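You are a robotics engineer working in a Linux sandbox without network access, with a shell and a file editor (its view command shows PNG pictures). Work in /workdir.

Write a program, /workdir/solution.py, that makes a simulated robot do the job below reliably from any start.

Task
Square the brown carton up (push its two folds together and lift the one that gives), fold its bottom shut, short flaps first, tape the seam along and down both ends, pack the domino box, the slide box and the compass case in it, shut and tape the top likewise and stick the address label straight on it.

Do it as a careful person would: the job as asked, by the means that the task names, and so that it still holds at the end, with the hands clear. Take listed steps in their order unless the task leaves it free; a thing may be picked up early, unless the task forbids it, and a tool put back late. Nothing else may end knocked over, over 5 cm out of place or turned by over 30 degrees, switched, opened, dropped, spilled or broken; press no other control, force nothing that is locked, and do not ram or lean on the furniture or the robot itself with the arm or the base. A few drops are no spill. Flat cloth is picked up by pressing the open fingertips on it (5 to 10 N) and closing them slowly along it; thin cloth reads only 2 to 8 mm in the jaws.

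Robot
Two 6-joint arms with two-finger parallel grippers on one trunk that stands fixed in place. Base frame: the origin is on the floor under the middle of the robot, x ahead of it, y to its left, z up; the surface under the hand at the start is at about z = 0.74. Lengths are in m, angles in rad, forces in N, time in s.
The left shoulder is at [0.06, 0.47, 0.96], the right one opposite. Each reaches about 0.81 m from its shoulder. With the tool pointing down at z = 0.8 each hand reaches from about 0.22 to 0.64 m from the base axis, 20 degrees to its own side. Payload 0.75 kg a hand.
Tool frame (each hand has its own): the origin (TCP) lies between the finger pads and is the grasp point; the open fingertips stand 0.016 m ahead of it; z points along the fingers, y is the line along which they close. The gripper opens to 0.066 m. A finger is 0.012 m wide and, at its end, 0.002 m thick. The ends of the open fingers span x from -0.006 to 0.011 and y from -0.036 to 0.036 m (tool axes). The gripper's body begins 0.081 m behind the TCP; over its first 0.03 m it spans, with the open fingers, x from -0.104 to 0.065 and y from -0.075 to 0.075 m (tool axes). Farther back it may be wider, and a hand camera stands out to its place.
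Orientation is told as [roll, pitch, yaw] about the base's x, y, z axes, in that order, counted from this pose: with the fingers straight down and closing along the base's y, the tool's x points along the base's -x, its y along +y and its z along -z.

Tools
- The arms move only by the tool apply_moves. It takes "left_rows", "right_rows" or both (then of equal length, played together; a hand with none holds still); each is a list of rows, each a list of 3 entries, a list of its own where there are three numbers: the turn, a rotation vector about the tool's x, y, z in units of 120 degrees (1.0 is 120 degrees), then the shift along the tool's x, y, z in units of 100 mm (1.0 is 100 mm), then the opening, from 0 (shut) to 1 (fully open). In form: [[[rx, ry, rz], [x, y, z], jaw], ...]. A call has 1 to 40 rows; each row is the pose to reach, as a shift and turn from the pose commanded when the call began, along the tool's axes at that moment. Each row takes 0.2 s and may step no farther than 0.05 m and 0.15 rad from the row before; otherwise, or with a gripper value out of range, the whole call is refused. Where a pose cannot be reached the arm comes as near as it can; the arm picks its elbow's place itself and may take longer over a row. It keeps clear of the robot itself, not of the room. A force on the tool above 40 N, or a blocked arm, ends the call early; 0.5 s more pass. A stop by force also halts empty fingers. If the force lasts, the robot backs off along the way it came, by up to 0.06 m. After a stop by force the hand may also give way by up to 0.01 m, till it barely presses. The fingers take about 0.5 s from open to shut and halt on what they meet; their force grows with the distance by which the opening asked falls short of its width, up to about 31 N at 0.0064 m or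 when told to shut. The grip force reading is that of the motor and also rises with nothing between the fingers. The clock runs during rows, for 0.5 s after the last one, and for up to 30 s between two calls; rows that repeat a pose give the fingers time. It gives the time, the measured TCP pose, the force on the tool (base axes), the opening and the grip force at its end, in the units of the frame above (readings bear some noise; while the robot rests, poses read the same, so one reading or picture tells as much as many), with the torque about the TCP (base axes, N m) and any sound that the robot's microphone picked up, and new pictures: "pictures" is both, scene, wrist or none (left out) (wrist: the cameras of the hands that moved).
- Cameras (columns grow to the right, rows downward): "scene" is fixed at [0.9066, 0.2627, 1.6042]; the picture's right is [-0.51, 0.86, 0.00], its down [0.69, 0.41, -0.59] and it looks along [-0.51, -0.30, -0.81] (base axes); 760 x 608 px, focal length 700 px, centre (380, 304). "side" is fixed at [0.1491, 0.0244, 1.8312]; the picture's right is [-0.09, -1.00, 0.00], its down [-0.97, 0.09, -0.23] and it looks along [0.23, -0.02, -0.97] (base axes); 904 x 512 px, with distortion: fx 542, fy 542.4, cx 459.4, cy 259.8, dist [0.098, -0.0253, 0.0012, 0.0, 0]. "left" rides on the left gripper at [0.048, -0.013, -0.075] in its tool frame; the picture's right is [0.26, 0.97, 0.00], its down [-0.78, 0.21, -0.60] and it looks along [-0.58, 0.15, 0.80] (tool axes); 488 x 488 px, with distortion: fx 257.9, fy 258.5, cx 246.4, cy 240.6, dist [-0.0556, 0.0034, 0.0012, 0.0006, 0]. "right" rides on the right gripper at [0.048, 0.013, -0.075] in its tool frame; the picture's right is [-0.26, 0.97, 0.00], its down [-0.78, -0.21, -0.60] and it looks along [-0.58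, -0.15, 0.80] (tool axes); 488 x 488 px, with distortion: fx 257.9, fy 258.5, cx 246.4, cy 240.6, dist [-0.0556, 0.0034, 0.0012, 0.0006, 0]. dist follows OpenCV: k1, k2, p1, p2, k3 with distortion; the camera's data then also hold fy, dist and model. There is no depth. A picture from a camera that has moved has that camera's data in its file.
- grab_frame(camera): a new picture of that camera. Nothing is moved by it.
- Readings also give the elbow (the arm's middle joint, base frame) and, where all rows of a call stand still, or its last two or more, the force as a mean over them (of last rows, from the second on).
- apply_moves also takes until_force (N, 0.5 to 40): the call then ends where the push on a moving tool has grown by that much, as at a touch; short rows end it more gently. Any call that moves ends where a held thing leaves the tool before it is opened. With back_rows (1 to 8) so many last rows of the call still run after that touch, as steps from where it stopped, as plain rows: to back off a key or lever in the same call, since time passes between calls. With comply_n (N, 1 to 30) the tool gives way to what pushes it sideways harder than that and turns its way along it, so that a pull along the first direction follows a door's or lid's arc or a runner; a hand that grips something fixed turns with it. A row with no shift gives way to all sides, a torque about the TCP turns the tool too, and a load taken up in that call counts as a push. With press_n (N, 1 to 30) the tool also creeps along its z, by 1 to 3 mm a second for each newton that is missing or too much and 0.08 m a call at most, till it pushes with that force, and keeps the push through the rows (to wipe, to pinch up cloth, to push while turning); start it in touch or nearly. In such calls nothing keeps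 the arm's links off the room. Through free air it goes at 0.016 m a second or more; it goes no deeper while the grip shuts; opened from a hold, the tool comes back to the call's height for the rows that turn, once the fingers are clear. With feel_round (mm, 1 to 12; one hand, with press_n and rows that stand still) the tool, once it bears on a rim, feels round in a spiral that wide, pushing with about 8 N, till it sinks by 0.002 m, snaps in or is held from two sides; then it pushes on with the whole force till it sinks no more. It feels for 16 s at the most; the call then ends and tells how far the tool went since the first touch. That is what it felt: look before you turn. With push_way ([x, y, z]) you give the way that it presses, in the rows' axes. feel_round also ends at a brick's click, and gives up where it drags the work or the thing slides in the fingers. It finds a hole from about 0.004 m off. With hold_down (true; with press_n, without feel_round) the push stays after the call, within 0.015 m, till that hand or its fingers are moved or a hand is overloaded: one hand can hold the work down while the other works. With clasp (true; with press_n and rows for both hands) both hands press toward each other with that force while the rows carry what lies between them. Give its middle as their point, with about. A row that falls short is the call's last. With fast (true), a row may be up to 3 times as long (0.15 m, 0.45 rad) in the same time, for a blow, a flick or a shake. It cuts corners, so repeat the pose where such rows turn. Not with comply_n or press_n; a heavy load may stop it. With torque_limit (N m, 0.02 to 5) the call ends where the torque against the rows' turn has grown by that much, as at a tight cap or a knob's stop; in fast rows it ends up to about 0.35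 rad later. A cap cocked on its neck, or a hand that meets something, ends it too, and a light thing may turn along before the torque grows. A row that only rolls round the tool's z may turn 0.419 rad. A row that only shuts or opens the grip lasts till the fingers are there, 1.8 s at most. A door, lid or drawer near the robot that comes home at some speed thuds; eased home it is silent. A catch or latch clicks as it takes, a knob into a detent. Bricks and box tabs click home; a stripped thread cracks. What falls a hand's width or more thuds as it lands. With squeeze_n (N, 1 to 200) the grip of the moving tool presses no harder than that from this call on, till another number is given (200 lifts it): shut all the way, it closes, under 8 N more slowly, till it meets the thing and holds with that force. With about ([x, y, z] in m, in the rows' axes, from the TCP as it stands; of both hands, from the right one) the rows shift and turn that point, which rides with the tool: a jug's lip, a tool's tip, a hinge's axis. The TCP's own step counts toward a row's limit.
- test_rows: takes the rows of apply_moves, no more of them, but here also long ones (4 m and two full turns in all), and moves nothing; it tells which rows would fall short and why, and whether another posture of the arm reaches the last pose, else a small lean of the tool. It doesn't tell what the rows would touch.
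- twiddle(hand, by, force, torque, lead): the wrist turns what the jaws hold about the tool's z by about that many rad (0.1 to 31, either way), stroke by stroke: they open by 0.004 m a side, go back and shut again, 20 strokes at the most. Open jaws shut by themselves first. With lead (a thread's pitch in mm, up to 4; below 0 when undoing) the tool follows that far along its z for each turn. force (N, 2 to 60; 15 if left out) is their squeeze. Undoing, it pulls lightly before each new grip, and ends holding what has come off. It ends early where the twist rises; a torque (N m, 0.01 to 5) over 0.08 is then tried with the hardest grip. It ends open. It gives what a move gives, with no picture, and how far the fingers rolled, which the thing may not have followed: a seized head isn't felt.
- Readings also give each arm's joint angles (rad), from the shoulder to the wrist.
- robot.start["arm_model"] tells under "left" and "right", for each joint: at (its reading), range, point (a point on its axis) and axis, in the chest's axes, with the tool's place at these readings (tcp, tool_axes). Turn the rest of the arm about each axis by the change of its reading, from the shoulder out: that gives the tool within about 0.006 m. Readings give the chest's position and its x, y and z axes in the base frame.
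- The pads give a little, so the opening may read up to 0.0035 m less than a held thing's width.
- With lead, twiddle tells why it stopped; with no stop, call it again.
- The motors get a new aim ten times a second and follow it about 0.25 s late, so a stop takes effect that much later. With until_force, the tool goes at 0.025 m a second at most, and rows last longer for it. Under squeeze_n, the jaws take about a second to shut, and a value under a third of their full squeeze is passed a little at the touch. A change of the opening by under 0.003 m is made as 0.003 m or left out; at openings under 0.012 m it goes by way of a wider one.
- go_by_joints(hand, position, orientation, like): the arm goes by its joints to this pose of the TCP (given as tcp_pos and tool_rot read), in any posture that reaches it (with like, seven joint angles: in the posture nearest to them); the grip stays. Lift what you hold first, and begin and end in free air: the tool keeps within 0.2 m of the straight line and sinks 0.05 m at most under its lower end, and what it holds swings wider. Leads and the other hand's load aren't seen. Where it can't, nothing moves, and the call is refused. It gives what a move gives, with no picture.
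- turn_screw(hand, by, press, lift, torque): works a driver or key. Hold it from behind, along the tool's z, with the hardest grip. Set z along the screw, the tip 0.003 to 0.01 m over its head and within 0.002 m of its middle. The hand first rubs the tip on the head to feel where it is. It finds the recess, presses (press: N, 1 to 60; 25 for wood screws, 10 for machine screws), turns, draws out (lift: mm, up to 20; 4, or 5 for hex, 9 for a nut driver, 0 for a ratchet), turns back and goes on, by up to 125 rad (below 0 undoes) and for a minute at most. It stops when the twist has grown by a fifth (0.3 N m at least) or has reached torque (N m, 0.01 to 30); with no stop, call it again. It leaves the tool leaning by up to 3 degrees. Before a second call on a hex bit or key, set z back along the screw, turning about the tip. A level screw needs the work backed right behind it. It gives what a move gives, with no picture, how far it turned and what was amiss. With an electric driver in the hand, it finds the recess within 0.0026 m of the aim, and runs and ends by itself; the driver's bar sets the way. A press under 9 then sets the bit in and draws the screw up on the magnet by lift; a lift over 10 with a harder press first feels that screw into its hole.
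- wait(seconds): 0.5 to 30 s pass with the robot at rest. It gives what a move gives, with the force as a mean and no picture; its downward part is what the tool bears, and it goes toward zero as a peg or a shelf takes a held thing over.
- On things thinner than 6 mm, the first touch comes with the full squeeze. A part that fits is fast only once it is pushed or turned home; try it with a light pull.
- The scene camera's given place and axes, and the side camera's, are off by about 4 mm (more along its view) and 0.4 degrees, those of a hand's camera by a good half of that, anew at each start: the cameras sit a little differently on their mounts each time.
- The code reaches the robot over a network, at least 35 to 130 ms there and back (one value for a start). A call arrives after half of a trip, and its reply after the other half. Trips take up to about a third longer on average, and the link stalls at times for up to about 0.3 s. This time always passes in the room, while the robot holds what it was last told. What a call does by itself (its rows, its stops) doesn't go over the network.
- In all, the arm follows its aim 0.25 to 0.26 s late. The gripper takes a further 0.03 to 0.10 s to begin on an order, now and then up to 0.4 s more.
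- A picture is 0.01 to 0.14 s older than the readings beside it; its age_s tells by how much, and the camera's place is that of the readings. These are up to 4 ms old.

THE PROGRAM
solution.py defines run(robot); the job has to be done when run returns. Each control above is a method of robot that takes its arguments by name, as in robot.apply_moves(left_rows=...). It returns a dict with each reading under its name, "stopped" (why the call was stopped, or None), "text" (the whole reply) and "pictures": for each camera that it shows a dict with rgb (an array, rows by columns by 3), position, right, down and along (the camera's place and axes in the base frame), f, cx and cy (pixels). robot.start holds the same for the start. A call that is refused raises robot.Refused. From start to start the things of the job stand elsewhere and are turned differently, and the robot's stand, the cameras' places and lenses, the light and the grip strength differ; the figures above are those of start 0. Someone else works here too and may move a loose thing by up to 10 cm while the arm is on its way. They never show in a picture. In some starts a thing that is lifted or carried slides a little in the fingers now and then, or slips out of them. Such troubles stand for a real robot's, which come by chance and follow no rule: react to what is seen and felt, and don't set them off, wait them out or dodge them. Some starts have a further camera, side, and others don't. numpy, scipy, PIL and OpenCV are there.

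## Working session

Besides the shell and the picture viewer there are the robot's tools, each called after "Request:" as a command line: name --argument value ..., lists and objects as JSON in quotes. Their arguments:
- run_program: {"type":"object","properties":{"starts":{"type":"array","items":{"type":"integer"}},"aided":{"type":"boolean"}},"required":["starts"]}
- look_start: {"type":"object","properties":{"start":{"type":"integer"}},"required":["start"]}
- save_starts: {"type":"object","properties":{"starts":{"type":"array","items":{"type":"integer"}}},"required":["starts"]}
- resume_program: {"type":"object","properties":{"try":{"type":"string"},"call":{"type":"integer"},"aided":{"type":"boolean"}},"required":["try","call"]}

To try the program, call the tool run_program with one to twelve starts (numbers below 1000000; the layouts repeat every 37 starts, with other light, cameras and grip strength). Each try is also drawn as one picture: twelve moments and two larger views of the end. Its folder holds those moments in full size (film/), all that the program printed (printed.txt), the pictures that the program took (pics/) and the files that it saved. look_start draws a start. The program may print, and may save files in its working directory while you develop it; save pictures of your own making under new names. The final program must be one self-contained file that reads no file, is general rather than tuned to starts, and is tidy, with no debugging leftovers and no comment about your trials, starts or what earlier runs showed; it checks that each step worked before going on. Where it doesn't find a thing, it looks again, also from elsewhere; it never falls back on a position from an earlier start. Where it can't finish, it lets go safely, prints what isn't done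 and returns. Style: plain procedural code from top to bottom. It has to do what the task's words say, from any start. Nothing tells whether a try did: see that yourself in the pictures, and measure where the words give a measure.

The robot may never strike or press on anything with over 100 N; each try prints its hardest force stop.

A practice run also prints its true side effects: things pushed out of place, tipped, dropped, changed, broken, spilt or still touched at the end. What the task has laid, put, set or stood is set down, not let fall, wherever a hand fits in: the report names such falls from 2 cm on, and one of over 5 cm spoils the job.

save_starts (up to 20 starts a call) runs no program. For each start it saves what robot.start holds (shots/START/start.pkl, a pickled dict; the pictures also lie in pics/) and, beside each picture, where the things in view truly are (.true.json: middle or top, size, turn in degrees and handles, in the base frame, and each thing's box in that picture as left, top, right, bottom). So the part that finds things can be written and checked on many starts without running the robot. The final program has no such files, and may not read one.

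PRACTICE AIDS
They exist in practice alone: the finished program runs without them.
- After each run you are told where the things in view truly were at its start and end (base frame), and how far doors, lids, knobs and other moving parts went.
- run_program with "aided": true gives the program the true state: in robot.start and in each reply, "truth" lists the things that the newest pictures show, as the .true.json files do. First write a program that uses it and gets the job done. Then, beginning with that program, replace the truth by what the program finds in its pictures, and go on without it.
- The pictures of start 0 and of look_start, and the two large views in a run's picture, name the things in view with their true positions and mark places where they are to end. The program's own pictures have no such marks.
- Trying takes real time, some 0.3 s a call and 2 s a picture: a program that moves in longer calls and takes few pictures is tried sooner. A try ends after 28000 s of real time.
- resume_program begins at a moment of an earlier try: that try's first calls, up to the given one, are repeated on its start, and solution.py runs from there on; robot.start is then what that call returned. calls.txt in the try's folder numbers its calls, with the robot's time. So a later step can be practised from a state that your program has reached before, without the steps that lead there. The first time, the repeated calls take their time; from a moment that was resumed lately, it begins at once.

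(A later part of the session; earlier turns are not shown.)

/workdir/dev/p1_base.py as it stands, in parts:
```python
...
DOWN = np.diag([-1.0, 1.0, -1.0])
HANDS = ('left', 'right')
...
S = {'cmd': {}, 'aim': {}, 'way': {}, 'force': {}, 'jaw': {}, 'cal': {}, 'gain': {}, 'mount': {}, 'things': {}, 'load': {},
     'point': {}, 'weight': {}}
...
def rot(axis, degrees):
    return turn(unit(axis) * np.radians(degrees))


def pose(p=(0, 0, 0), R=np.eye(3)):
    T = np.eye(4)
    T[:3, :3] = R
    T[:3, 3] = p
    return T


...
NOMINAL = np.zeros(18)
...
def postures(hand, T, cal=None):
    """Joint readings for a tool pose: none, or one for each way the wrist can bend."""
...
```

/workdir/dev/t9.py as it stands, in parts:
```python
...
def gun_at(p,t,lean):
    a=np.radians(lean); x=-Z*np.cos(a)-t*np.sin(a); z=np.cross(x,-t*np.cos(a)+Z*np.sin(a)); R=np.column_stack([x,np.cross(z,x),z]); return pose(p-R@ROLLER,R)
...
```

View /workdir/tmp/v.jpg

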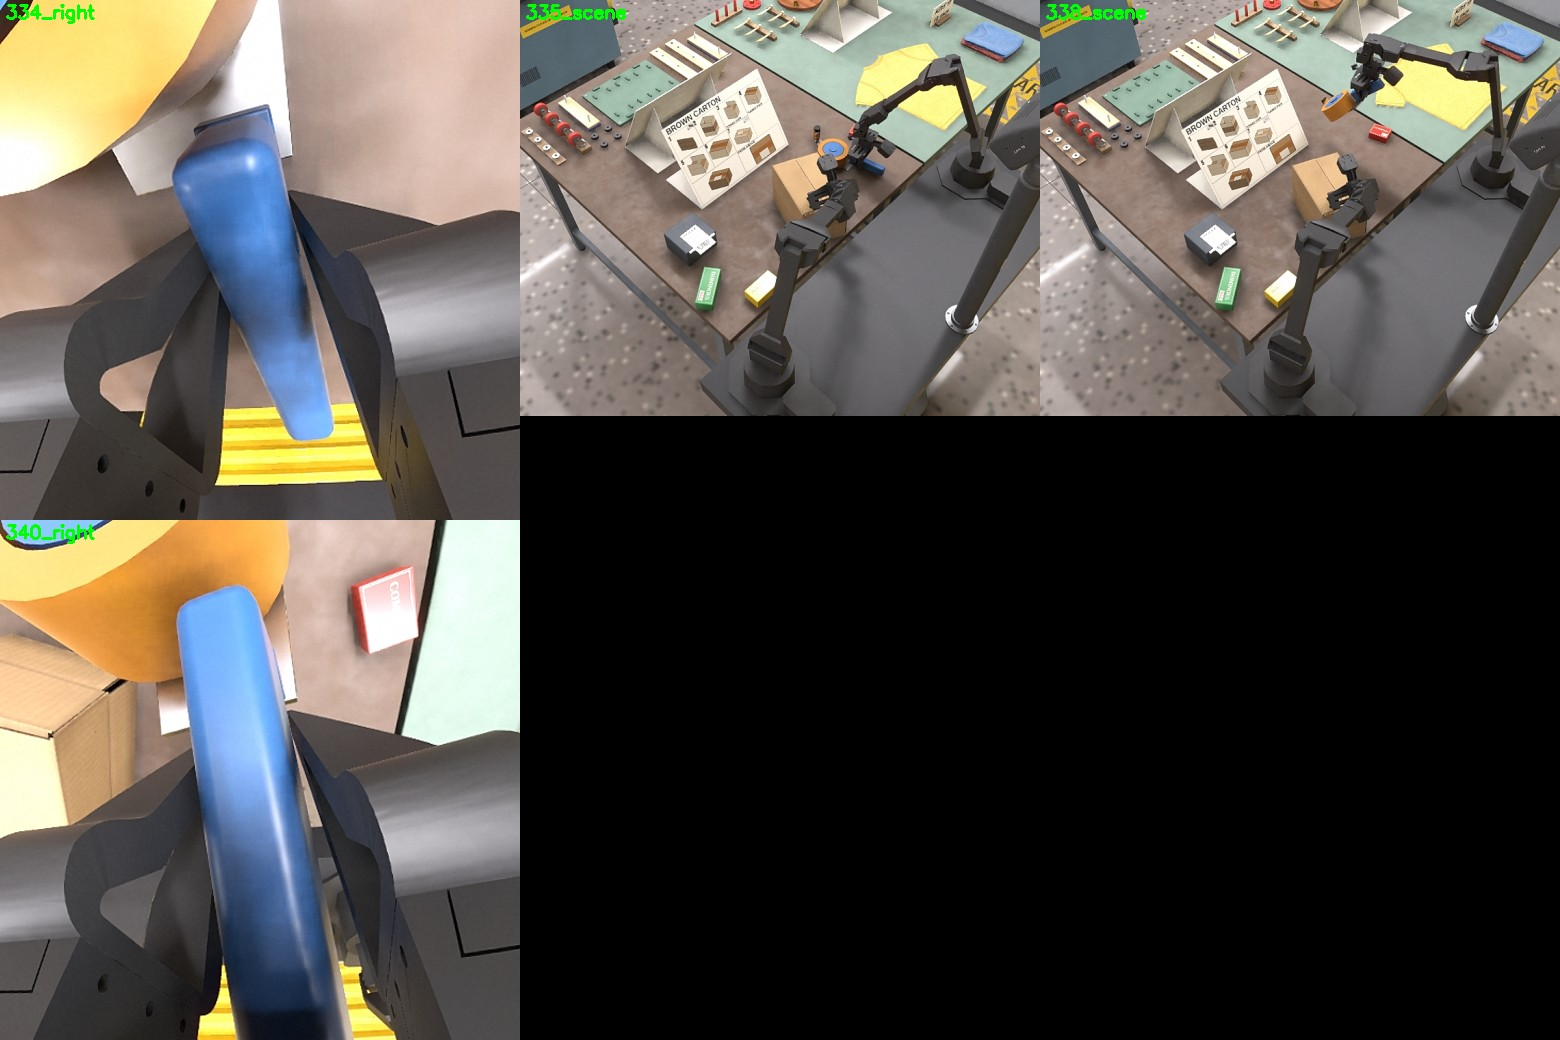

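```bash
cd /workdir/dev; cat > t11.py <<'EOF'
exec(open('/workdir/dev/off.py').read())
S['cal']={h:NOMINAL for h in HANDS}
exec(open('t9.py').read().split("S['cal']")[1].split('\n',1)[1].split('G33=')[0])
G=pose([-0.0606,-0.017,-0.0147],rot(Y,-46)@DOWN@rot(Z,180))
W=((-0.15,0.02,10),(-0.15,-0.05,0),(-0.11,0,5),(-0.11,0,40),(0,0,45),(0.12,0,55),(0.125,-0.05,55),(0.125,-0.05,35))
for top in (0.915,0.843):
 for c,psi in (((0.375,-0.035),157),((0.36,-0.035),157),((0.36,-0.01),160),((0.36,-0.05),150)):
  t=rot(Z,psi)@X; out=[]
  for s,z,L in W:
    P=postures('right',gun_at(np.array([*c,top])+s*t+z*Z,t,L)@G)
    out.append('%3.0f/%3.0f'%(np.degrees(P[0][2]),np.degrees(P[0][4])) if P else '   -   ')
  print(top,c,psi,*out)
EOF
python3 t11.py
```

```text
0.915 (0.375, -0.035) 157  53/ 62  56/ 60  60/ 59  90/ 36  90/ 50  76/ 70  80/ 68  85/ 54
0.915 (0.36, -0.035) 157  58/ 60  61/ 58  64/ 57  92/ 37  91/ 52  75/ 72  79/ 70  85/ 56
0.915 (0.36, -0.01) 160  47/ 64  50/ 62  55/ 60  87/ 36  87/ 50  74/ 70  78/ 67  83/ 54
0.915 (0.36, -0.05) 150  68/ 55  74/ 51  73/ 52  93/ 43  86/ 59  63/ 79  68/ 76  78/ 63
0.843 (0.375, -0.035) 157  69/ 48  68/ 49  74/ 46  99/ 28  98/ 45  83/ 67  85/ 65  93/ 48
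0.843 (0.36, -0.035) 157  73/ 46  73/ 46  78/ 44 101/ 29  99/ 47  82/ 68  84/ 67  93/ 49
0.843 (0.36, -0.01) 160  65/ 49  64/ 50  70/ 47  96/ 28  96/ 44  81/ 66  83/ 64  91/ 47
0.843 (0.36, -0.05) 150  82/ 41  84/ 40  86/ 39 102/ 36  95/ 53  71/ 75  73/ 73  86/ 56
```

```bash
cd /workdir/dev; ls; wc -l *.py; cat p1_base.py
```

```text
build.py
calib.py
calib2.py
calres.pkl
dev_rt.py
dry.py
e1.py
e2.py
e3.py
e4.py
e5.py
go.sh
h1.py
lg.sh
lib0.py
mont.py
off.py
p1_base.py
p2_see.py
p3_plan.py
p4_start.py
p5_carton.py
pm.sh
servo.py
sim.py
t1.py
t10.py
t11.py
t2.py
t3.py
t4.py
t5.py
t6.py
t7.py
t8.py
t9.py
vis.py
x1.py
x10.py
x11.py
x12.py
x13.py
x14.py
x15.py
x16.py
x17.py
x18.py
x19.py
x2.py
x20.py
x21.py
x22.py
x23.py
x3.py
x4.py
x5.py
x6.py
x7.py
x8.py
x9.py
    26 build.py
    59 calib.py
    48 calib2.py
    54 dev_rt.py
    10 dry.py
    12 e1.py
    19 e2.py
    17 e3.py
    12 e4.py
    24 e5.py
   157 h1.py
   117 lib0.py
    20 mont.py
    43 off.py
   318 p1_base.py
   376 p2_see.py
   144 p3_plan.py
    53 p4_start.py
   125 p5_carton.py
    22 servo.py
    34 sim.py
    10 t1.py
     8 t10.py
    12 t11.py
     8 t2.py
    23 t3.py
    22 t4.py
     6 t5.py
    17 t6.py
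    18 t7.py
    27 t8.py
    28 t9.py
    41 vis.py
     4 x1.py
    39 x10.py
    13 x11.py
    27 x12.py
    16 x13.py
    20 x14.py
    32 x15.py
    25 x16.py
    28 x17.py
    22 x18.py
    14 x19.py
    23 x2.py
    17 x20.py
     8 x21.py
    23 x22.py
    20 x23.py
    11 x3.py
    10 x4.py
    26 x5.py
    25 x6.py
     5 x7.py
    17 x8.py
    13 x9.py
  2348 total
"""Set up, pack, tape and label the brown carton."""
import cv2
import numpy as np
from scipy.ndimage import map_coordinates
from scipy.sparse.csgraph import dijkstra
from scipy.spatial.distance import cdist
from scipy.spatial.transform import Rotation

TABLE = 0.74
X, Y, Z = np.eye(3)
DOWN = np.diag([-1.0, 1.0, -1.0])
HANDS = ('left', 'right')
SIGN = {'left': -1.0, 'right': 1.0}

# What the program knows: commands, calibration and where things are.
S = {'cmd': {}, 'aim': {}, 'way': {}, 'force': {}, 'jaw': {}, 'cal': {}, 'gain': {}, 'mount': {}, 'things': {}, 'load': {},
     'point': {}, 'weight': {}}
LINK = {}


class Failed(Exception):
    """A step that can't be finished."""


# ---------------------------------------------------------------- geometry

def unit(v):
    v = np.asarray(v, float)
    return v / np.linalg.norm(v)


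def turn(vector):
    return cv2.Rodrigues(np.asarray(vector, float))[0]


def rot(axis, degrees):
    return turn(unit(axis) * np.radians(degrees))


def pose(p=(0, 0, 0), R=np.eye(3)):
    T = np.eye(4)
    T[:3, :3] = R
    T[:3, 3] = p
    return T


def small(x):
    """Pose from a shift and a rotation vector."""
    return pose(x[:3], turn(x[3:6]))


def planar(x, y, yaw, z=TABLE):
    return pose([x, y, z], turn([0, 0, yaw]))


def yaw_of(T):
    return np.arctan2(T[1, 0], T[0, 0])


def wrap(angle):
    return (angle + np.pi) % (2 * np.pi) - np.pi


def inv(T):
    return pose(-T[:3, :3].T @ T[:3, 3], T[:3, :3].T)


def apply(T, points):
    return np.asarray(points, float) @ T[:3, :3].T + T[:3, 3]


def shifted(T, d):
    return pose(T[:3, 3] + d, T[:3, :3])


def frame(z, y):
    """Axes with the given z, and y as near as can be to the given one."""
    z = unit(z)
    y = unit(np.asarray(y, float) - z * np.dot(y, z))
    return np.column_stack([np.cross(y, z), y, z])


def tip(p, R):
    """Tool pose that puts the middle between the fingertips at p."""
    return pose(np.asarray(p, float) - R @ [0.002, 0, 0.016], R)


def lattice(xs, ys, z, count=24):
    return np.stack(np.meshgrid(np.linspace(*xs, count), np.linspace(*ys, count), [z]), -1).reshape(-1, 3)


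def rotvec(R):
    return Rotation.from_matrix(R).as_rotvec()


def between(A, B, t):
    R = A[:3, :3] @ turn(t * rotvec(A[:3, :3].T @ B[:3, :3]))
    return pose(A[:3, 3] + t * (B[:3, 3] - A[:3, 3]), R)


def gap(A, B):
    cos = (np.trace(A[:3, :3].T @ B[:3, :3]) - 1) / 2
    return np.linalg.norm(A[:3, 3] - B[:3, 3]), np.arccos(np.clip(cos, -1, 1))


# -------------------------------------------------------------- kinematics

LIMITS = np.array([[-3.054, 3.054], [-1.815, 1.222], [0.035, 3.107],
                   [-3.054, 3.054], [-1.833, 2.199], [-3.054, 3.054]])
LINKS = np.array([[0, 0, 0], [0, 0, 0], [0.0595, 0, 0.3], [0, 0, 0.2], [0, 0, 0.1], [0, 0, 0.1997]])
STIFFNESS = np.array([70, 270, 240, 80, 120, 6.0])
FRICTION = np.array([0.0016, 0.0130, 0.0068, 0.002, 0.002, 0.002])
# An arm's calibration: joint offsets (6), base pose (6), camera mount (6).
ARM_PRIOR = np.r_[np.radians([1, 1, 1, 3, 3, 3]), [0.007] * 3, np.radians([0.8, 0.8, 0.01]),
                  [0.002] * 3, np.radians([0.25] * 3)]
NOMINAL = np.zeros(18)


def shoulder(hand, cal):
    return shifted(small(cal[6:12]), [0.06, -0.47 * SIGN[hand], 0.96])


def chain(hand, q, cal=None):
    """Frames of the six links; the last is the tool's."""
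    cal = S['cal'][hand] if cal is None else cal
    T, frames = shoulder(hand, cal), []
    for j, angle in enumerate(q + cal[:6]):
        T = T @ pose(LINKS[j], turn(angle * (Y if j in (1, 2, 4) else SIGN[hand] * Z)))
        frames.append(T)
    return frames


def fk(hand, q, cal=None):
    return chain(hand, q, cal)[-1]


def postures(hand, T, cal=None):
    """Joint readings for a tool pose: none, or one for each way the wrist can bend."""
    cal = S['cal'][hand] if cal is None else cal
    s, T = SIGN[hand], inv(shoulder(hand, cal)) @ T
    w = T[:3, 3] - LINKS[5, 2] * T[:3, 2]
    upper, lower, crank = np.hypot(0.3, 0.0595), 0.3, np.arctan2(0.0595, 0.3)
    cos = (w @ w - upper ** 2 - lower ** 2) / (2 * upper * lower)
    if abs(cos) > 1:
        return []
    waist, bend = np.arctan2(w[1], w[0]), np.arccos(cos)
    lift = np.arctan2(np.hypot(w[0], w[1]), w[2]) - np.arctan2(lower * np.sin(bend), upper + lower * cos) - crank
    M = (turn(waist * Z) @ turn((lift + bend + crank) * Y)).T @ T[:3, :3]
    pitch = np.arccos(np.clip(M[2, 2], -1, 1))
    return [wrap(np.array([s * waist, lift, bend + crank, s * np.arctan2(k * M[1, 2], k * M[0, 2]), k * pitch,
                           s * np.arctan2(k * M[2, 1], -k * M[2, 0])]) - cal[:6]) for k in (1, -1)]


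def margin(q):
    """How far the joints are from their ends and from a stretched elbow."""
    return min(np.min(q - LIMITS[:, 0]), np.min(LIMITS[:, 1] - q), q[2] - 0.36)


def nearest(hand, T, like, cal=None):
    found = [q for q in postures(hand, T, cal) if margin(q) > 0.02]
    return min(found, key=lambda q: np.abs(q - like).sum()) if found else None


def sag(hand, q):
    """How far gravity pulls the joints from their command."""
    F = chain(hand, q, NOMINAL)
    masses = [(1, 0.8, apply(F[1], [0.04, 0, 0.2])), (2, 0.32, apply(F[2], [0, 0, 0.1])),
              (2, 0.41, apply(F[3], [0, 0, 0.05])), (2, 0.7, apply(F[4], [0, 0, 0.1]))]
    out = np.zeros(6)
    for j in (1, 2):
        out[j] = 0.0026 * sum(F[j][:3, 1] @ np.cross(c - F[j][:3, 3], -9.81 * m * Z) for k, m, c in masses if k >= j)
    return out


def lead(hand, q, force):
    """How far the command has to lie ahead of the joints to bear the load and to push with this force."""
    F = chain(hand, q)
    middle, weight = S['weight'].get(hand, (np.zeros(3), 0))
    points = apply(F[5], [S['point'].get(hand, [0, 0, 0.016]), middle])
    axes = [T[:3, 1] if j in (1, 2, 4) else SIGN[hand] * T[:3, 2] for j, T in enumerate(F)]
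    return np.array([axis @ np.cross(points - T[:3, 3], [force, weight * Z]).sum(0) for axis, T in zip(axes, F)]) / STIFFNESS


def read_pose(hand, reply):
    return pose(reply[hand + '_tcp_pos'], Rotation.from_euler('xyz', reply[hand + '_tool_rot']).as_matrix() @ DOWN)


def joints(hand):
    """The joint readings, refined by the finer reading of the tool's place."""
    q = np.delete(LINK['last'][hand + '_joint angles'], 2)
    fine = min(postures(hand, read_pose(hand, LINK['last']), NOMINAL) or [q], key=lambda p: np.abs(p - q).sum())
    return fine if np.abs(fine - q).max() < 0.01 else q


def tool(hand):
    """Where the tool truly is."""
    return fk(hand, joints(hand))


def aimed(hand):
    """Where the tool was last sent."""
    return fk(hand, S['aim'][hand])


def width(hand):
    return LINK['last'][hand + '_width']


# ------------------------------------------------------------------ motion

def call(name, **args):
    reply = getattr(LINK['robot'], name)(**args)
    if name != 'grab_frame':
        LINK['last'] = reply
    after_call(name, reply)  # DEV
    return reply


def resync(hand, q=None):
    """Give the arm a command that is known exactly: this posture, or to stay where it is."""
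    q = joints(hand) if q is None else q
    T = fk(hand, q - sag(hand, q), NOMINAL)
    call('go_by_joints', hand=hand, position=T[:3, 3].tolist(), like=np.insert(q, 2, 0).tolist(),
         orientation=Rotation.from_matrix(T[:3, :3] @ DOWN).as_euler('xyz').tolist())
    S['cmd'][hand], S['aim'][hand], S['way'][hand], S['force'][hand] = T, q, np.zeros(6), np.zeros(3)


def follow(hand, poses, start=None):
    """Joint path through the poses, or None if the arm can't follow them."""
    q, path = S['aim'][hand] if start is None else start, []
    for T in poses:
        new = nearest(hand, T, q)
        if new is None or np.abs(new - q).max() > 0.9:
            return None
        q = new
        path.append(q)
    return path


def subdivide(ways, step, angle, rows=1):
    """Cut the hands' way points into common small steps."""
    out = {hand: [] for hand in ways}
    for k in range(max(len(way) for way in ways.values()) - 1):
        legs = {hand: (way[min(k, len(way) - 1)], way[min(k + 1, len(way) - 1)]) for hand, way in ways.items()}
        sizes = [gap(*leg) for leg in legs.values()]
        n = int(max(rows, *(np.ceil(max(d / step, a / angle) - 1e-6) for d, a in sizes)))
        for hand, leg in legs.items():
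            out[hand] += [between(*leg, (i + 1) / n) for i in range(n)]
    return out


def play(paths, jaws=None, rest=0, forces=None, **options):
    """Run joint paths, one row for each point, making up for sag and friction and adding the forces to push with."""
    jaws, forces = jaws or {}, forces or {}
    poses, openings = {}, {}
    for hand, path in paths.items():
        poses[hand], q, way = [], S['aim'][hand], S['way'][hand]
        before = S['force'][hand]
        S['force'][hand] = np.asarray(forces.get(hand, before), float)
        ahead = q + lead(hand, q, before)
        for k, q in enumerate(path):
            behind, ahead = ahead, q + lead(hand, q, before + (S['force'][hand] - before) * (k + 1) / len(path))
            way = np.clip(way + (ahead - behind) / 0.002, -1, 1)
            poses[hand].append(fk(hand, ahead - sag(hand, q) + way * FRICTION, NOMINAL))
        poses[hand] += poses[hand][-1:] * rest
        S['aim'][hand], S['way'][hand] = q, way
        openings[hand] = np.resize(jaws.get(hand, S['jaw'][hand]), len(path)).tolist()
        openings[hand] += openings[hand][-1:] * rest
        S['jaw'][hand] = openings[hand][-1]
    for i in range(0, len(next(iter(poses.values()))), 40):
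        args = dict(options)
        for hand in paths:
            steps = [inv(S['cmd'][hand]) @ T for T in poses[hand][i:i + 40]]
            args[hand + '_rows'] = [[(rotvec(D[:3, :3]) / np.radians(120)).tolist(), (10 * D[:3, 3]).tolist(), jaw]
                                    for D, jaw in zip(steps, openings[hand][i:i + 40])]
            S['cmd'][hand] = poses[hand][i:i + 40][-1]
        reply = call('apply_moves', **args)
        if reply['stopped'] or 'out of reach' in reply['text']:
            for hand in paths:
                resync(hand)
            return False
    return True


def move(left=None, right=None, jaws=None, step=0.03, angle=0.11, rest=0, forces=None, rows=1, **options):
    """Move the hands in straight lines through one pose or a list of poses each."""
    goals = {'left': left, 'right': right}
    ways = {}
    for hand in HANDS:
        if goals[hand] is not None or hand in (jaws or {}) or hand in (forces or {}):
            goal = aimed(hand) if goals[hand] is None else goals[hand]
            ways[hand] = [aimed(hand)] + (goal if isinstance(goal, list) else [goal])
    paths = {hand: follow(hand, poses) for hand, poses in subdivide(ways, step, angle, rows).items()}
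    for hand, path in paths.items():
        if path is None:
            raise Failed('the %s arm does not reach' % hand)
    return play(paths, jaws, rest, forces, **options)


def swing(goals, jaws=None, speed=1.0):
    """Move by joints, through one posture or a list of postures for each hand."""
    ways = {hand: [S['aim'][hand]] + (goal if isinstance(goal, list) else [goal]) for hand, goal in goals.items()}
    paths = {hand: [] for hand in goals}
    for k in range(max(len(way) for way in ways.values()) - 1):
        legs = {hand: (way[min(k, len(way) - 1)], way[min(k + 1, len(way) - 1)]) for hand, way in ways.items()}
        n = 1
        for hand, (a, b) in legs.items():
            poses = [fk(hand, a + t * (b - a)) for t in np.linspace(0, 1, 9)]
            d, r = 8 * np.max([gap(A, B) for A, B in zip(poses, poses[1:])], 0)
            n = max(n, int(np.ceil(max(d / 0.033, r / 0.115, np.abs(b - a).max() / 0.2) / speed)))
        for hand, (a, b) in legs.items():
            paths[hand] += [a + (i + 1) / n * (b - a) for i in range(n)]
    return play(paths, jaws)


def grip(rest=3, **jaws):
    return move(jaws=jaws, rest=rest)
```

```bash
cd /workdir/dev; cat p3_plan.py p4_start.py dev_rt.py build.py go.sh
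```

```text
# ---------------------------------------------------------------- planning

FURNITURE = [(pose([0.7, 0, TABLE - 0.1]), np.array([0.6, 1.2, 0.1])),
             (pose([0, 0, 0.73]), np.array([0.175, 0.7, 0.1]))]


def obstacles(skip=()):
    """Poses and half sizes of the blocks that the arms keep off."""
    blocks = [] if 'table' in skip else list(FURNITURE)
    for name, (poses, halves) in S['things'].items():
        if name not in skip:
            blocks += zip(poses, halves)
    return np.array([T for T, _ in blocks]), np.array([half for _, half in blocks])


def distances(centres, radii, blocks):
    poses, halves = blocks
    d = np.abs(np.einsum('nbi,bij->nbj', centres[:, None] - poses[:, :3, 3], poses[:, :3, :3])) - halves
    return np.linalg.norm(np.maximum(d, 0), axis=2) + np.minimum(d.max(2), 0) - radii[:, None]


def loaded_balls(hand, q, jaw=None):
    centres, radii = arm_balls(hand, q, 0.066 * (S['jaw'][hand] if jaw is None else jaw))
    if hand in S['load']:
        load = S['load'][hand]
        return np.vstack([centres, apply(fk(hand, q), load[:, :3])]), np.r_[radii, load[:, 3]]
    return centres, radii


def clearance(hand, q, blocks, jaw=None, other=None, first=0):
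    """Least distance of an arm, from its ball number `first` on, to the blocks and the other arm's balls."""
    centres, radii = loaded_balls(hand, q, jaw)
    least = distances(centres[first:], radii[first:], blocks).min()
    if other is not None:
        least = min(least, np.min(cdist(centres, other[0]) - radii[:, None] - other[1]) - 0.005)
    return least


def other_arm(hand):
    other = HANDS[hand == 'left']
    return loaded_balls(other, S['aim'][other])


def travel(hand, goal, jaw=None, room=0.02, skip=()):
    """Bring an arm to a posture on a way that is clear of everything known."""
    start, blocks, other = S['aim'][hand], obstacles(skip), other_arm(hand)
    wide = max(S['jaw'][hand], jaw or 0)
    nodes = [start, goal]
    ends = [clearance(hand, q, blocks, wide, other) for q in nodes]
    for q in (start, goal):
        T = fk(hand, q)
        for way in (Z, -T[:3, 2], unit(Z - X), unit(Z - SIGN[hand] * Y)):
            nodes += [nearest(hand, shifted(T, d * way), q) for d in (0.04, 0.09, 0.16)]
    rng = np.random.default_rng(0)
    for t in rng.random(40):
        nodes.append(np.r_[rng.uniform([-0.2, -0.7, 0.7], [1.1, 0.3, 1.9]), (start + t * (goal - start))[3:]])
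    nodes = np.array(nodes[:2] + [q for q in nodes[2:] if q is not None and clearance(hand, q, blocks, wide, other) > room])

    def free(a, b):
        count = int(np.max(np.abs(b - a) * [40, 40, 35, 15, 18, 10])) + 2
        for t in np.linspace(0, 1, count + 1)[1:-1]:
            q = a + t * (b - a)
            need = min(room, *(end - 0.002 + 0.05 * np.abs(q - node).max() for end, node in zip(ends, nodes)))
            if clearance(hand, q, blocks, wide, other) < need:
                return False
        return True

    cost, checked = cdist(*[nodes * [2, 2, 2, 1, 1, 0.5]] * 2) + 0.1, set()
    while True:
        lengths, before = dijkstra(cost, indices=0, return_predecessors=True)
        if np.isinf(lengths[1]):
            raise Failed('no clear way for the %s arm' % hand)
        way = [1]
        while way[0] != 0:
            way.insert(0, before[way[0]])
        for leg in zip(way, way[1:]):
            if leg not in checked and not free(*nodes[list(leg)]):
                cost[leg] = 0
                break
            checked.add(leg)
        else:
            break
    if not swing({hand: list(nodes[way[1:]])}, None if jaw is None else {hand: jaw}):
        raise Failed('the %s arm was stopped on its way' % hand)
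    if np.abs(joints(hand) - goal).max() > 0.3:
        log('POSTURE', joints(hand), goal)  # DEV
        resync(hand, goal)


def reach(hand, T, jaw=None, **options):
    """Travel to a tool pose, in the posture nearest to the present one."""
    q = nearest(hand, T, S['aim'][hand])
    if q is None:
        raise Failed('the %s arm does not reach' % hand)
    travel(hand, q, jaw, **options)


def park(*hands):
    for hand in hands or HANDS:
        travel(hand, np.array([0.15, -0.35, 1.65, 0, 1.6, 0.15]), None if hand in S['load'] else 1)


def camera_on(hand, eye, target, up):
    """Tool pose that lets the hand's camera look from eye at target, seen above the fingers."""
    camera = pose(eye, frame(np.asarray(target) - eye, -np.asarray(up, float)) @ rot(X, -14))
    return camera @ inv(S['mount'][hand])


def settle(within=0.0015, tries=3, **goals):
    """Correct the commands until the hands truly are at these poses."""
    for _ in range(tries):
        errors = {hand: T[:3, 3] - tool(hand)[:3, 3] for hand, T in goals.items()}
        fixes = {hand: shifted(aimed(hand), np.clip(e, -0.01, 0.01)) for hand, e in errors.items() if np.abs(e).max() > within}
        if not fixes:
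            break
        move(**fixes)


def rate(hand, poses, blocks, jaw, other=None, first=0):
    """The best joint path through the poses, with a mark for its room to the joints' ends and to the blocks."""
    best = (-np.inf, None)
    for start in postures(hand, poses[0]):
        path = follow(hand, poses, start)
        if path is not None:
            joint_room = min(0.4, *(min(margin(q), abs(q[4]) - 0.1) for q in path))
            room = min(0.4, *(20 * clearance(hand, q, blocks, jaw, other, first) for q in path))
            effort = 0.02 * np.abs(path[0] - S['aim'][hand]).max() + 0.15 * (start[4] < 0)
            best = max(best, (min(joint_room, room) + 0.1 * (joint_room + room) - effort, path), key=lambda b: b[0])
    return best


def watch(target, hands=HANDS, distance=0.36):
    """Bring the hands' cameras to where they see the target from their own sides."""
    for hand in hands:
        blocks, other, options = obstacles(), other_arm(hand), []
        for side in (55, 75, 95):
            for height in (35, 50):
                way = rot(Z, SIGN[hand] * side) @ rot(Y, height) @ -X
                for up in (-Z, unit(-Z - X), -X):
                    T = camera_on(hand, target + distance * way, target, up)
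                    options.append(rate(hand, [T], blocks, 1, other))
        travel(hand, max(options, key=lambda o: o[0])[1][0], 1)


# -------------------------------------------------------------- getting ready

def begin(robot):
    LINK.update(robot=robot, last=robot.start)
    for name, picture in robot.start['pictures'].items():
        S['cal'][name] = np.zeros(18 if name in HANDS else 6)
    for hand in HANDS:
        S['mount'][hand] = view(hand, robot.start['pictures'][hand])['told']
        S['jaw'][hand] = 1.0
        resync(hand)
    S['things']['board'] = ([pose([0.74, 0, 0.84], rot(Y, 30))], [np.array([0.07, 0.4, 0.2])])
    S['things']['unknown'] = ([pose([0.5, 0, TABLE])], [np.array([0.3, 0.7, 0.08])])


def survey_postures(hand, target, count):
    """Postures that show the target to the hand's camera and differ as much as can be."""
    rng, blocks, other, found = np.random.default_rng(1), obstacles(), other_arm(hand), []
    while len(found) < 150:
        eye = target + rng.uniform([-0.2, -0.22, 0.17], [0.12, 0.22, 0.36])
        T = camera_on(hand, eye, target + rng.uniform(-0.05, 0.05, 3) * [1, 1, 0], rng.normal(size=3))
        found += [q for q in postures(hand, T) if margin(q) > 0.2 and q[4] > 0.35 and abs(q[3]) < 1.7
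                  and clearance(hand, q, blocks, 1, other) > 0.025]
    found = np.array(found)
    spaced = found / found.std(0)
    chosen = [0]
    while len(chosen) < count:
        chosen.append(cdist(spaced, spaced[chosen]).min(1).argmax())
    return sorted(found[chosen], key=lambda q: q[5] + q[3])


def learn_arms():
    """Find the flat carton and calibrate both arms and all cameras on it."""
    park()
    fixed = look(*fixed_cameras())
    place = find_flat_carton(fixed)
    views = list(fixed)
    face = apply(planar(*place[:3]), lattice((-0.14, 0.14), (-0.08, 0.08), 0.008))
    for v in fixed:
        balance([v], face, CARD_COLOUR)
    for hand in HANDS:
        own = []
        for q in survey_postures(hand, np.r_[place[:2], TABLE], 11):
            travel(hand, q)
            own += look(hand)
        park(hand)
        balance(own, face, CARD_COLOUR)
        views += own
    places, spread, counts = calibrate([views], [place[:3]], [40, 30, 20, 10, 5, 3, 3])
    log(place, places, counts.T, *[np.r_[np.degrees(S['cal'][h][:6]), S['cal'][h][6:9] * 1000] for h in HANDS], sep='\n')  # DEV
    S['flat'] = places[0]
    return views

# ---- DEV runtime
import pickle, base64, time, traceback
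np.set_printoptions(precision=4, suppress=True, linewidth=220)
def log(*a, **k):
    with open('log.txt', 'a') as f: print(*a, file=f, **k)
def after_call(name, r):
    S['n'] = S.get('n', 0) + 1
    if name != 'grab_frame': LINK.pop('truth', None)
    if r.get('truth') is not None: LINK.setdefault('truth', {}).update({t['name']: t for t in r['truth']})
    if name == 'grab_frame': return
    s = '#%d t=%.0f' % (S['n'], r['time_s'])
    for h in HANDS:
        if h in S['aim'] and LINK.get('was' + h) is not S['aim'][h]:
            LINK['was' + h] = S['aim'][h]
            M, C = tool(h), aimed(h)
            LINK.setdefault('raw', []).append((h, joints(h), S['cmd'][h], r[h + '_wrist_force'], r[h + '_ft_torque'], S['aim'][h]))
            s += ' | %s %s e%s r%s F%s w%.1f' % (h[0], np.round(M[:3, 3], 3), np.round((M[:3, 3] - C[:3, 3]) * 1000).astype(int), np.round(np.degrees(rotvec(M[:3, :3] @ C[:3, :3].T)), 1), np.round(r[h + '_wrist_force']).astype(int), r[h + '_width'] * 1000)
    if r['stopped']: s += ' STOP ' + str(r['stopped'])[:110]
    extra = [l for l in r['text'].split('\n') if not l.startswith(('stops so far', 'stopped in', 'left_', 'right_', 'chest', 'time_s', 'left joints', 'right joints'))]
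    if not LINK.get('quiet') or r['stopped'] or extra: log(' '.join(s.split()), *extra)
def mark(name):
    log('== MARK', name, S.get('n', 0))
    S['last'] = {k: v for k, v in LINK['last'].items() if k not in ('pictures', 'truth')}
    pickle.dump(S, open('mark_%s.pkl' % name, 'wb'))
def show(*names):
    T = LINK.get('truth', {})
    now = lambda n: '%.0f' % T['brown carton ' + n]['now'] if 'brown carton ' + n in T else '?'
    for n, t in T.items():
        if any(k in n for k in names) and 'now' not in t and 'centre' in t and n != 'brown carton': log('     T', n, t['centre'], 'yaw', t['yaw'], 'tilt', t['tilt'], t['foot_top_z'])
    if 'carton' in names and T:
        t = T.get('brown carton')
        log('     C', *([t['centre'], 'yaw', t['yaw'], 'tilt', t['tilt']] if t else []), 'corner', now('left wall'), now('right wall'), *[e + ' ' + ','.join(now('%s %s flap' % (w, e)) for w in ('front', 'right', 'back', 'left')) for e in ('bottom', 'top')])
def peek(*names, cam='side'):
    v = look(cam); show('carton', *names); return v[0]
def keep(name, x):
    LINK['kept'] = LINK.get('kept', 0) + 1
    pickle.dump(x, open('keep_%03d_%s.pkl' % (S.get('n', 0), name), 'wb'))
def true_carton():
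    """carton frame from the truth: front wall's middle, and flap pivots"""
    T = LINK.get('truth', {}); g = lambda n: T.get('brown carton ' + n)
    out = {}
    for k, n in enumerate(['front', 'right', 'back', 'left']):
        for e, (end, off) in enumerate((('bottom', 4), ('top', 8))):
            t = g('%s %s flap' % (n, end))
            if t: out[off + k] = (np.array(t['centre']), t['now'])
    return out
def report_carton(views, match, spread, counts):
    T = S['carton']; P = plates(T, S['shape']); tr = true_carton()
    log('  FIT', np.round(T[:3, 3], 3), 'yaw %.1f' % np.degrees(yaw_of(T)), 'shape', np.round(np.degrees(S['shape'])).astype(int), 'match %.2f' % match, 'edges', ' '.join('%d/%d' % tuple(c) for c in counts))
    if tr:
        E = np.array([P[k][:3, 3] - c for k, (c, a) in tr.items()]) * 1000
        log('      err mean', np.round(E.mean(0), 1), 'max dev', np.round(np.abs(E - E.mean(0)).max(0), 1)); show('carton')
    keep('fit', dict(views=[{k: (x.astype(np.float16) if k == 'rgb' else x) for k, x in v.items() if k != 'soft'} for v in views], T=T, shape=S['shape'], truth=LINK.get('truth')))
"""build.py EXP [RUN MARK]: solution.py from the parts, an experiment and a saved state"""
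import sys, glob, base64, pickle, zlib
d='/workdir/dev/'
src=''.join(open(f).read() for f in sorted(glob.glob(d+'p[0-9]*.py')))+open(d+'dev_rt.py').read()+'\n\n'+open(d+'h1.py').read()+open(d+sys.argv[1]).read()
blob=None
if len(sys.argv)>2:
    run=glob.glob('/workdir/runs/%s_*'%sys.argv[2])[0] if '_' not in sys.argv[2] else '/workdir/runs/'+sys.argv[2]
    raw=open(run+'/mark_%s.pkl'%sys.argv[3],'rb').read(); blob=base64.b64encode(zlib.compress(raw)).decode()
    print('resume',run.split('/')[-1],'call',pickle.loads(raw)['n'])
src+='''

RESUME = %r
def run(robot):
    import zlib
    try:
        if RESUME:
            S.update(pickle.loads(zlib.decompress(base64.b64decode(RESUME)))); LINK.update(robot=robot, last=robot.start)
            for h in HANDS: S['force'].setdefault(h, np.zeros(3))
            if 'left_tcp_pos' not in robot.start: LINK['last'] = S['last']
        else: begin(robot)
        experiment(robot)
    except Exception:
        log(traceback.format_exc()); print(traceback.format_exc()[-600:])
    pickle.dump(LINK.get('raw'), open('raw.pkl', 'wb'))
''' % blob
compile(src,'s','exec'); open('/workdir/solution.py','w').write(src)
#!/bin/bash
cd /workdir/dev; python3 dry.py "$@"; python3 build.py $1 $2 $3
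```

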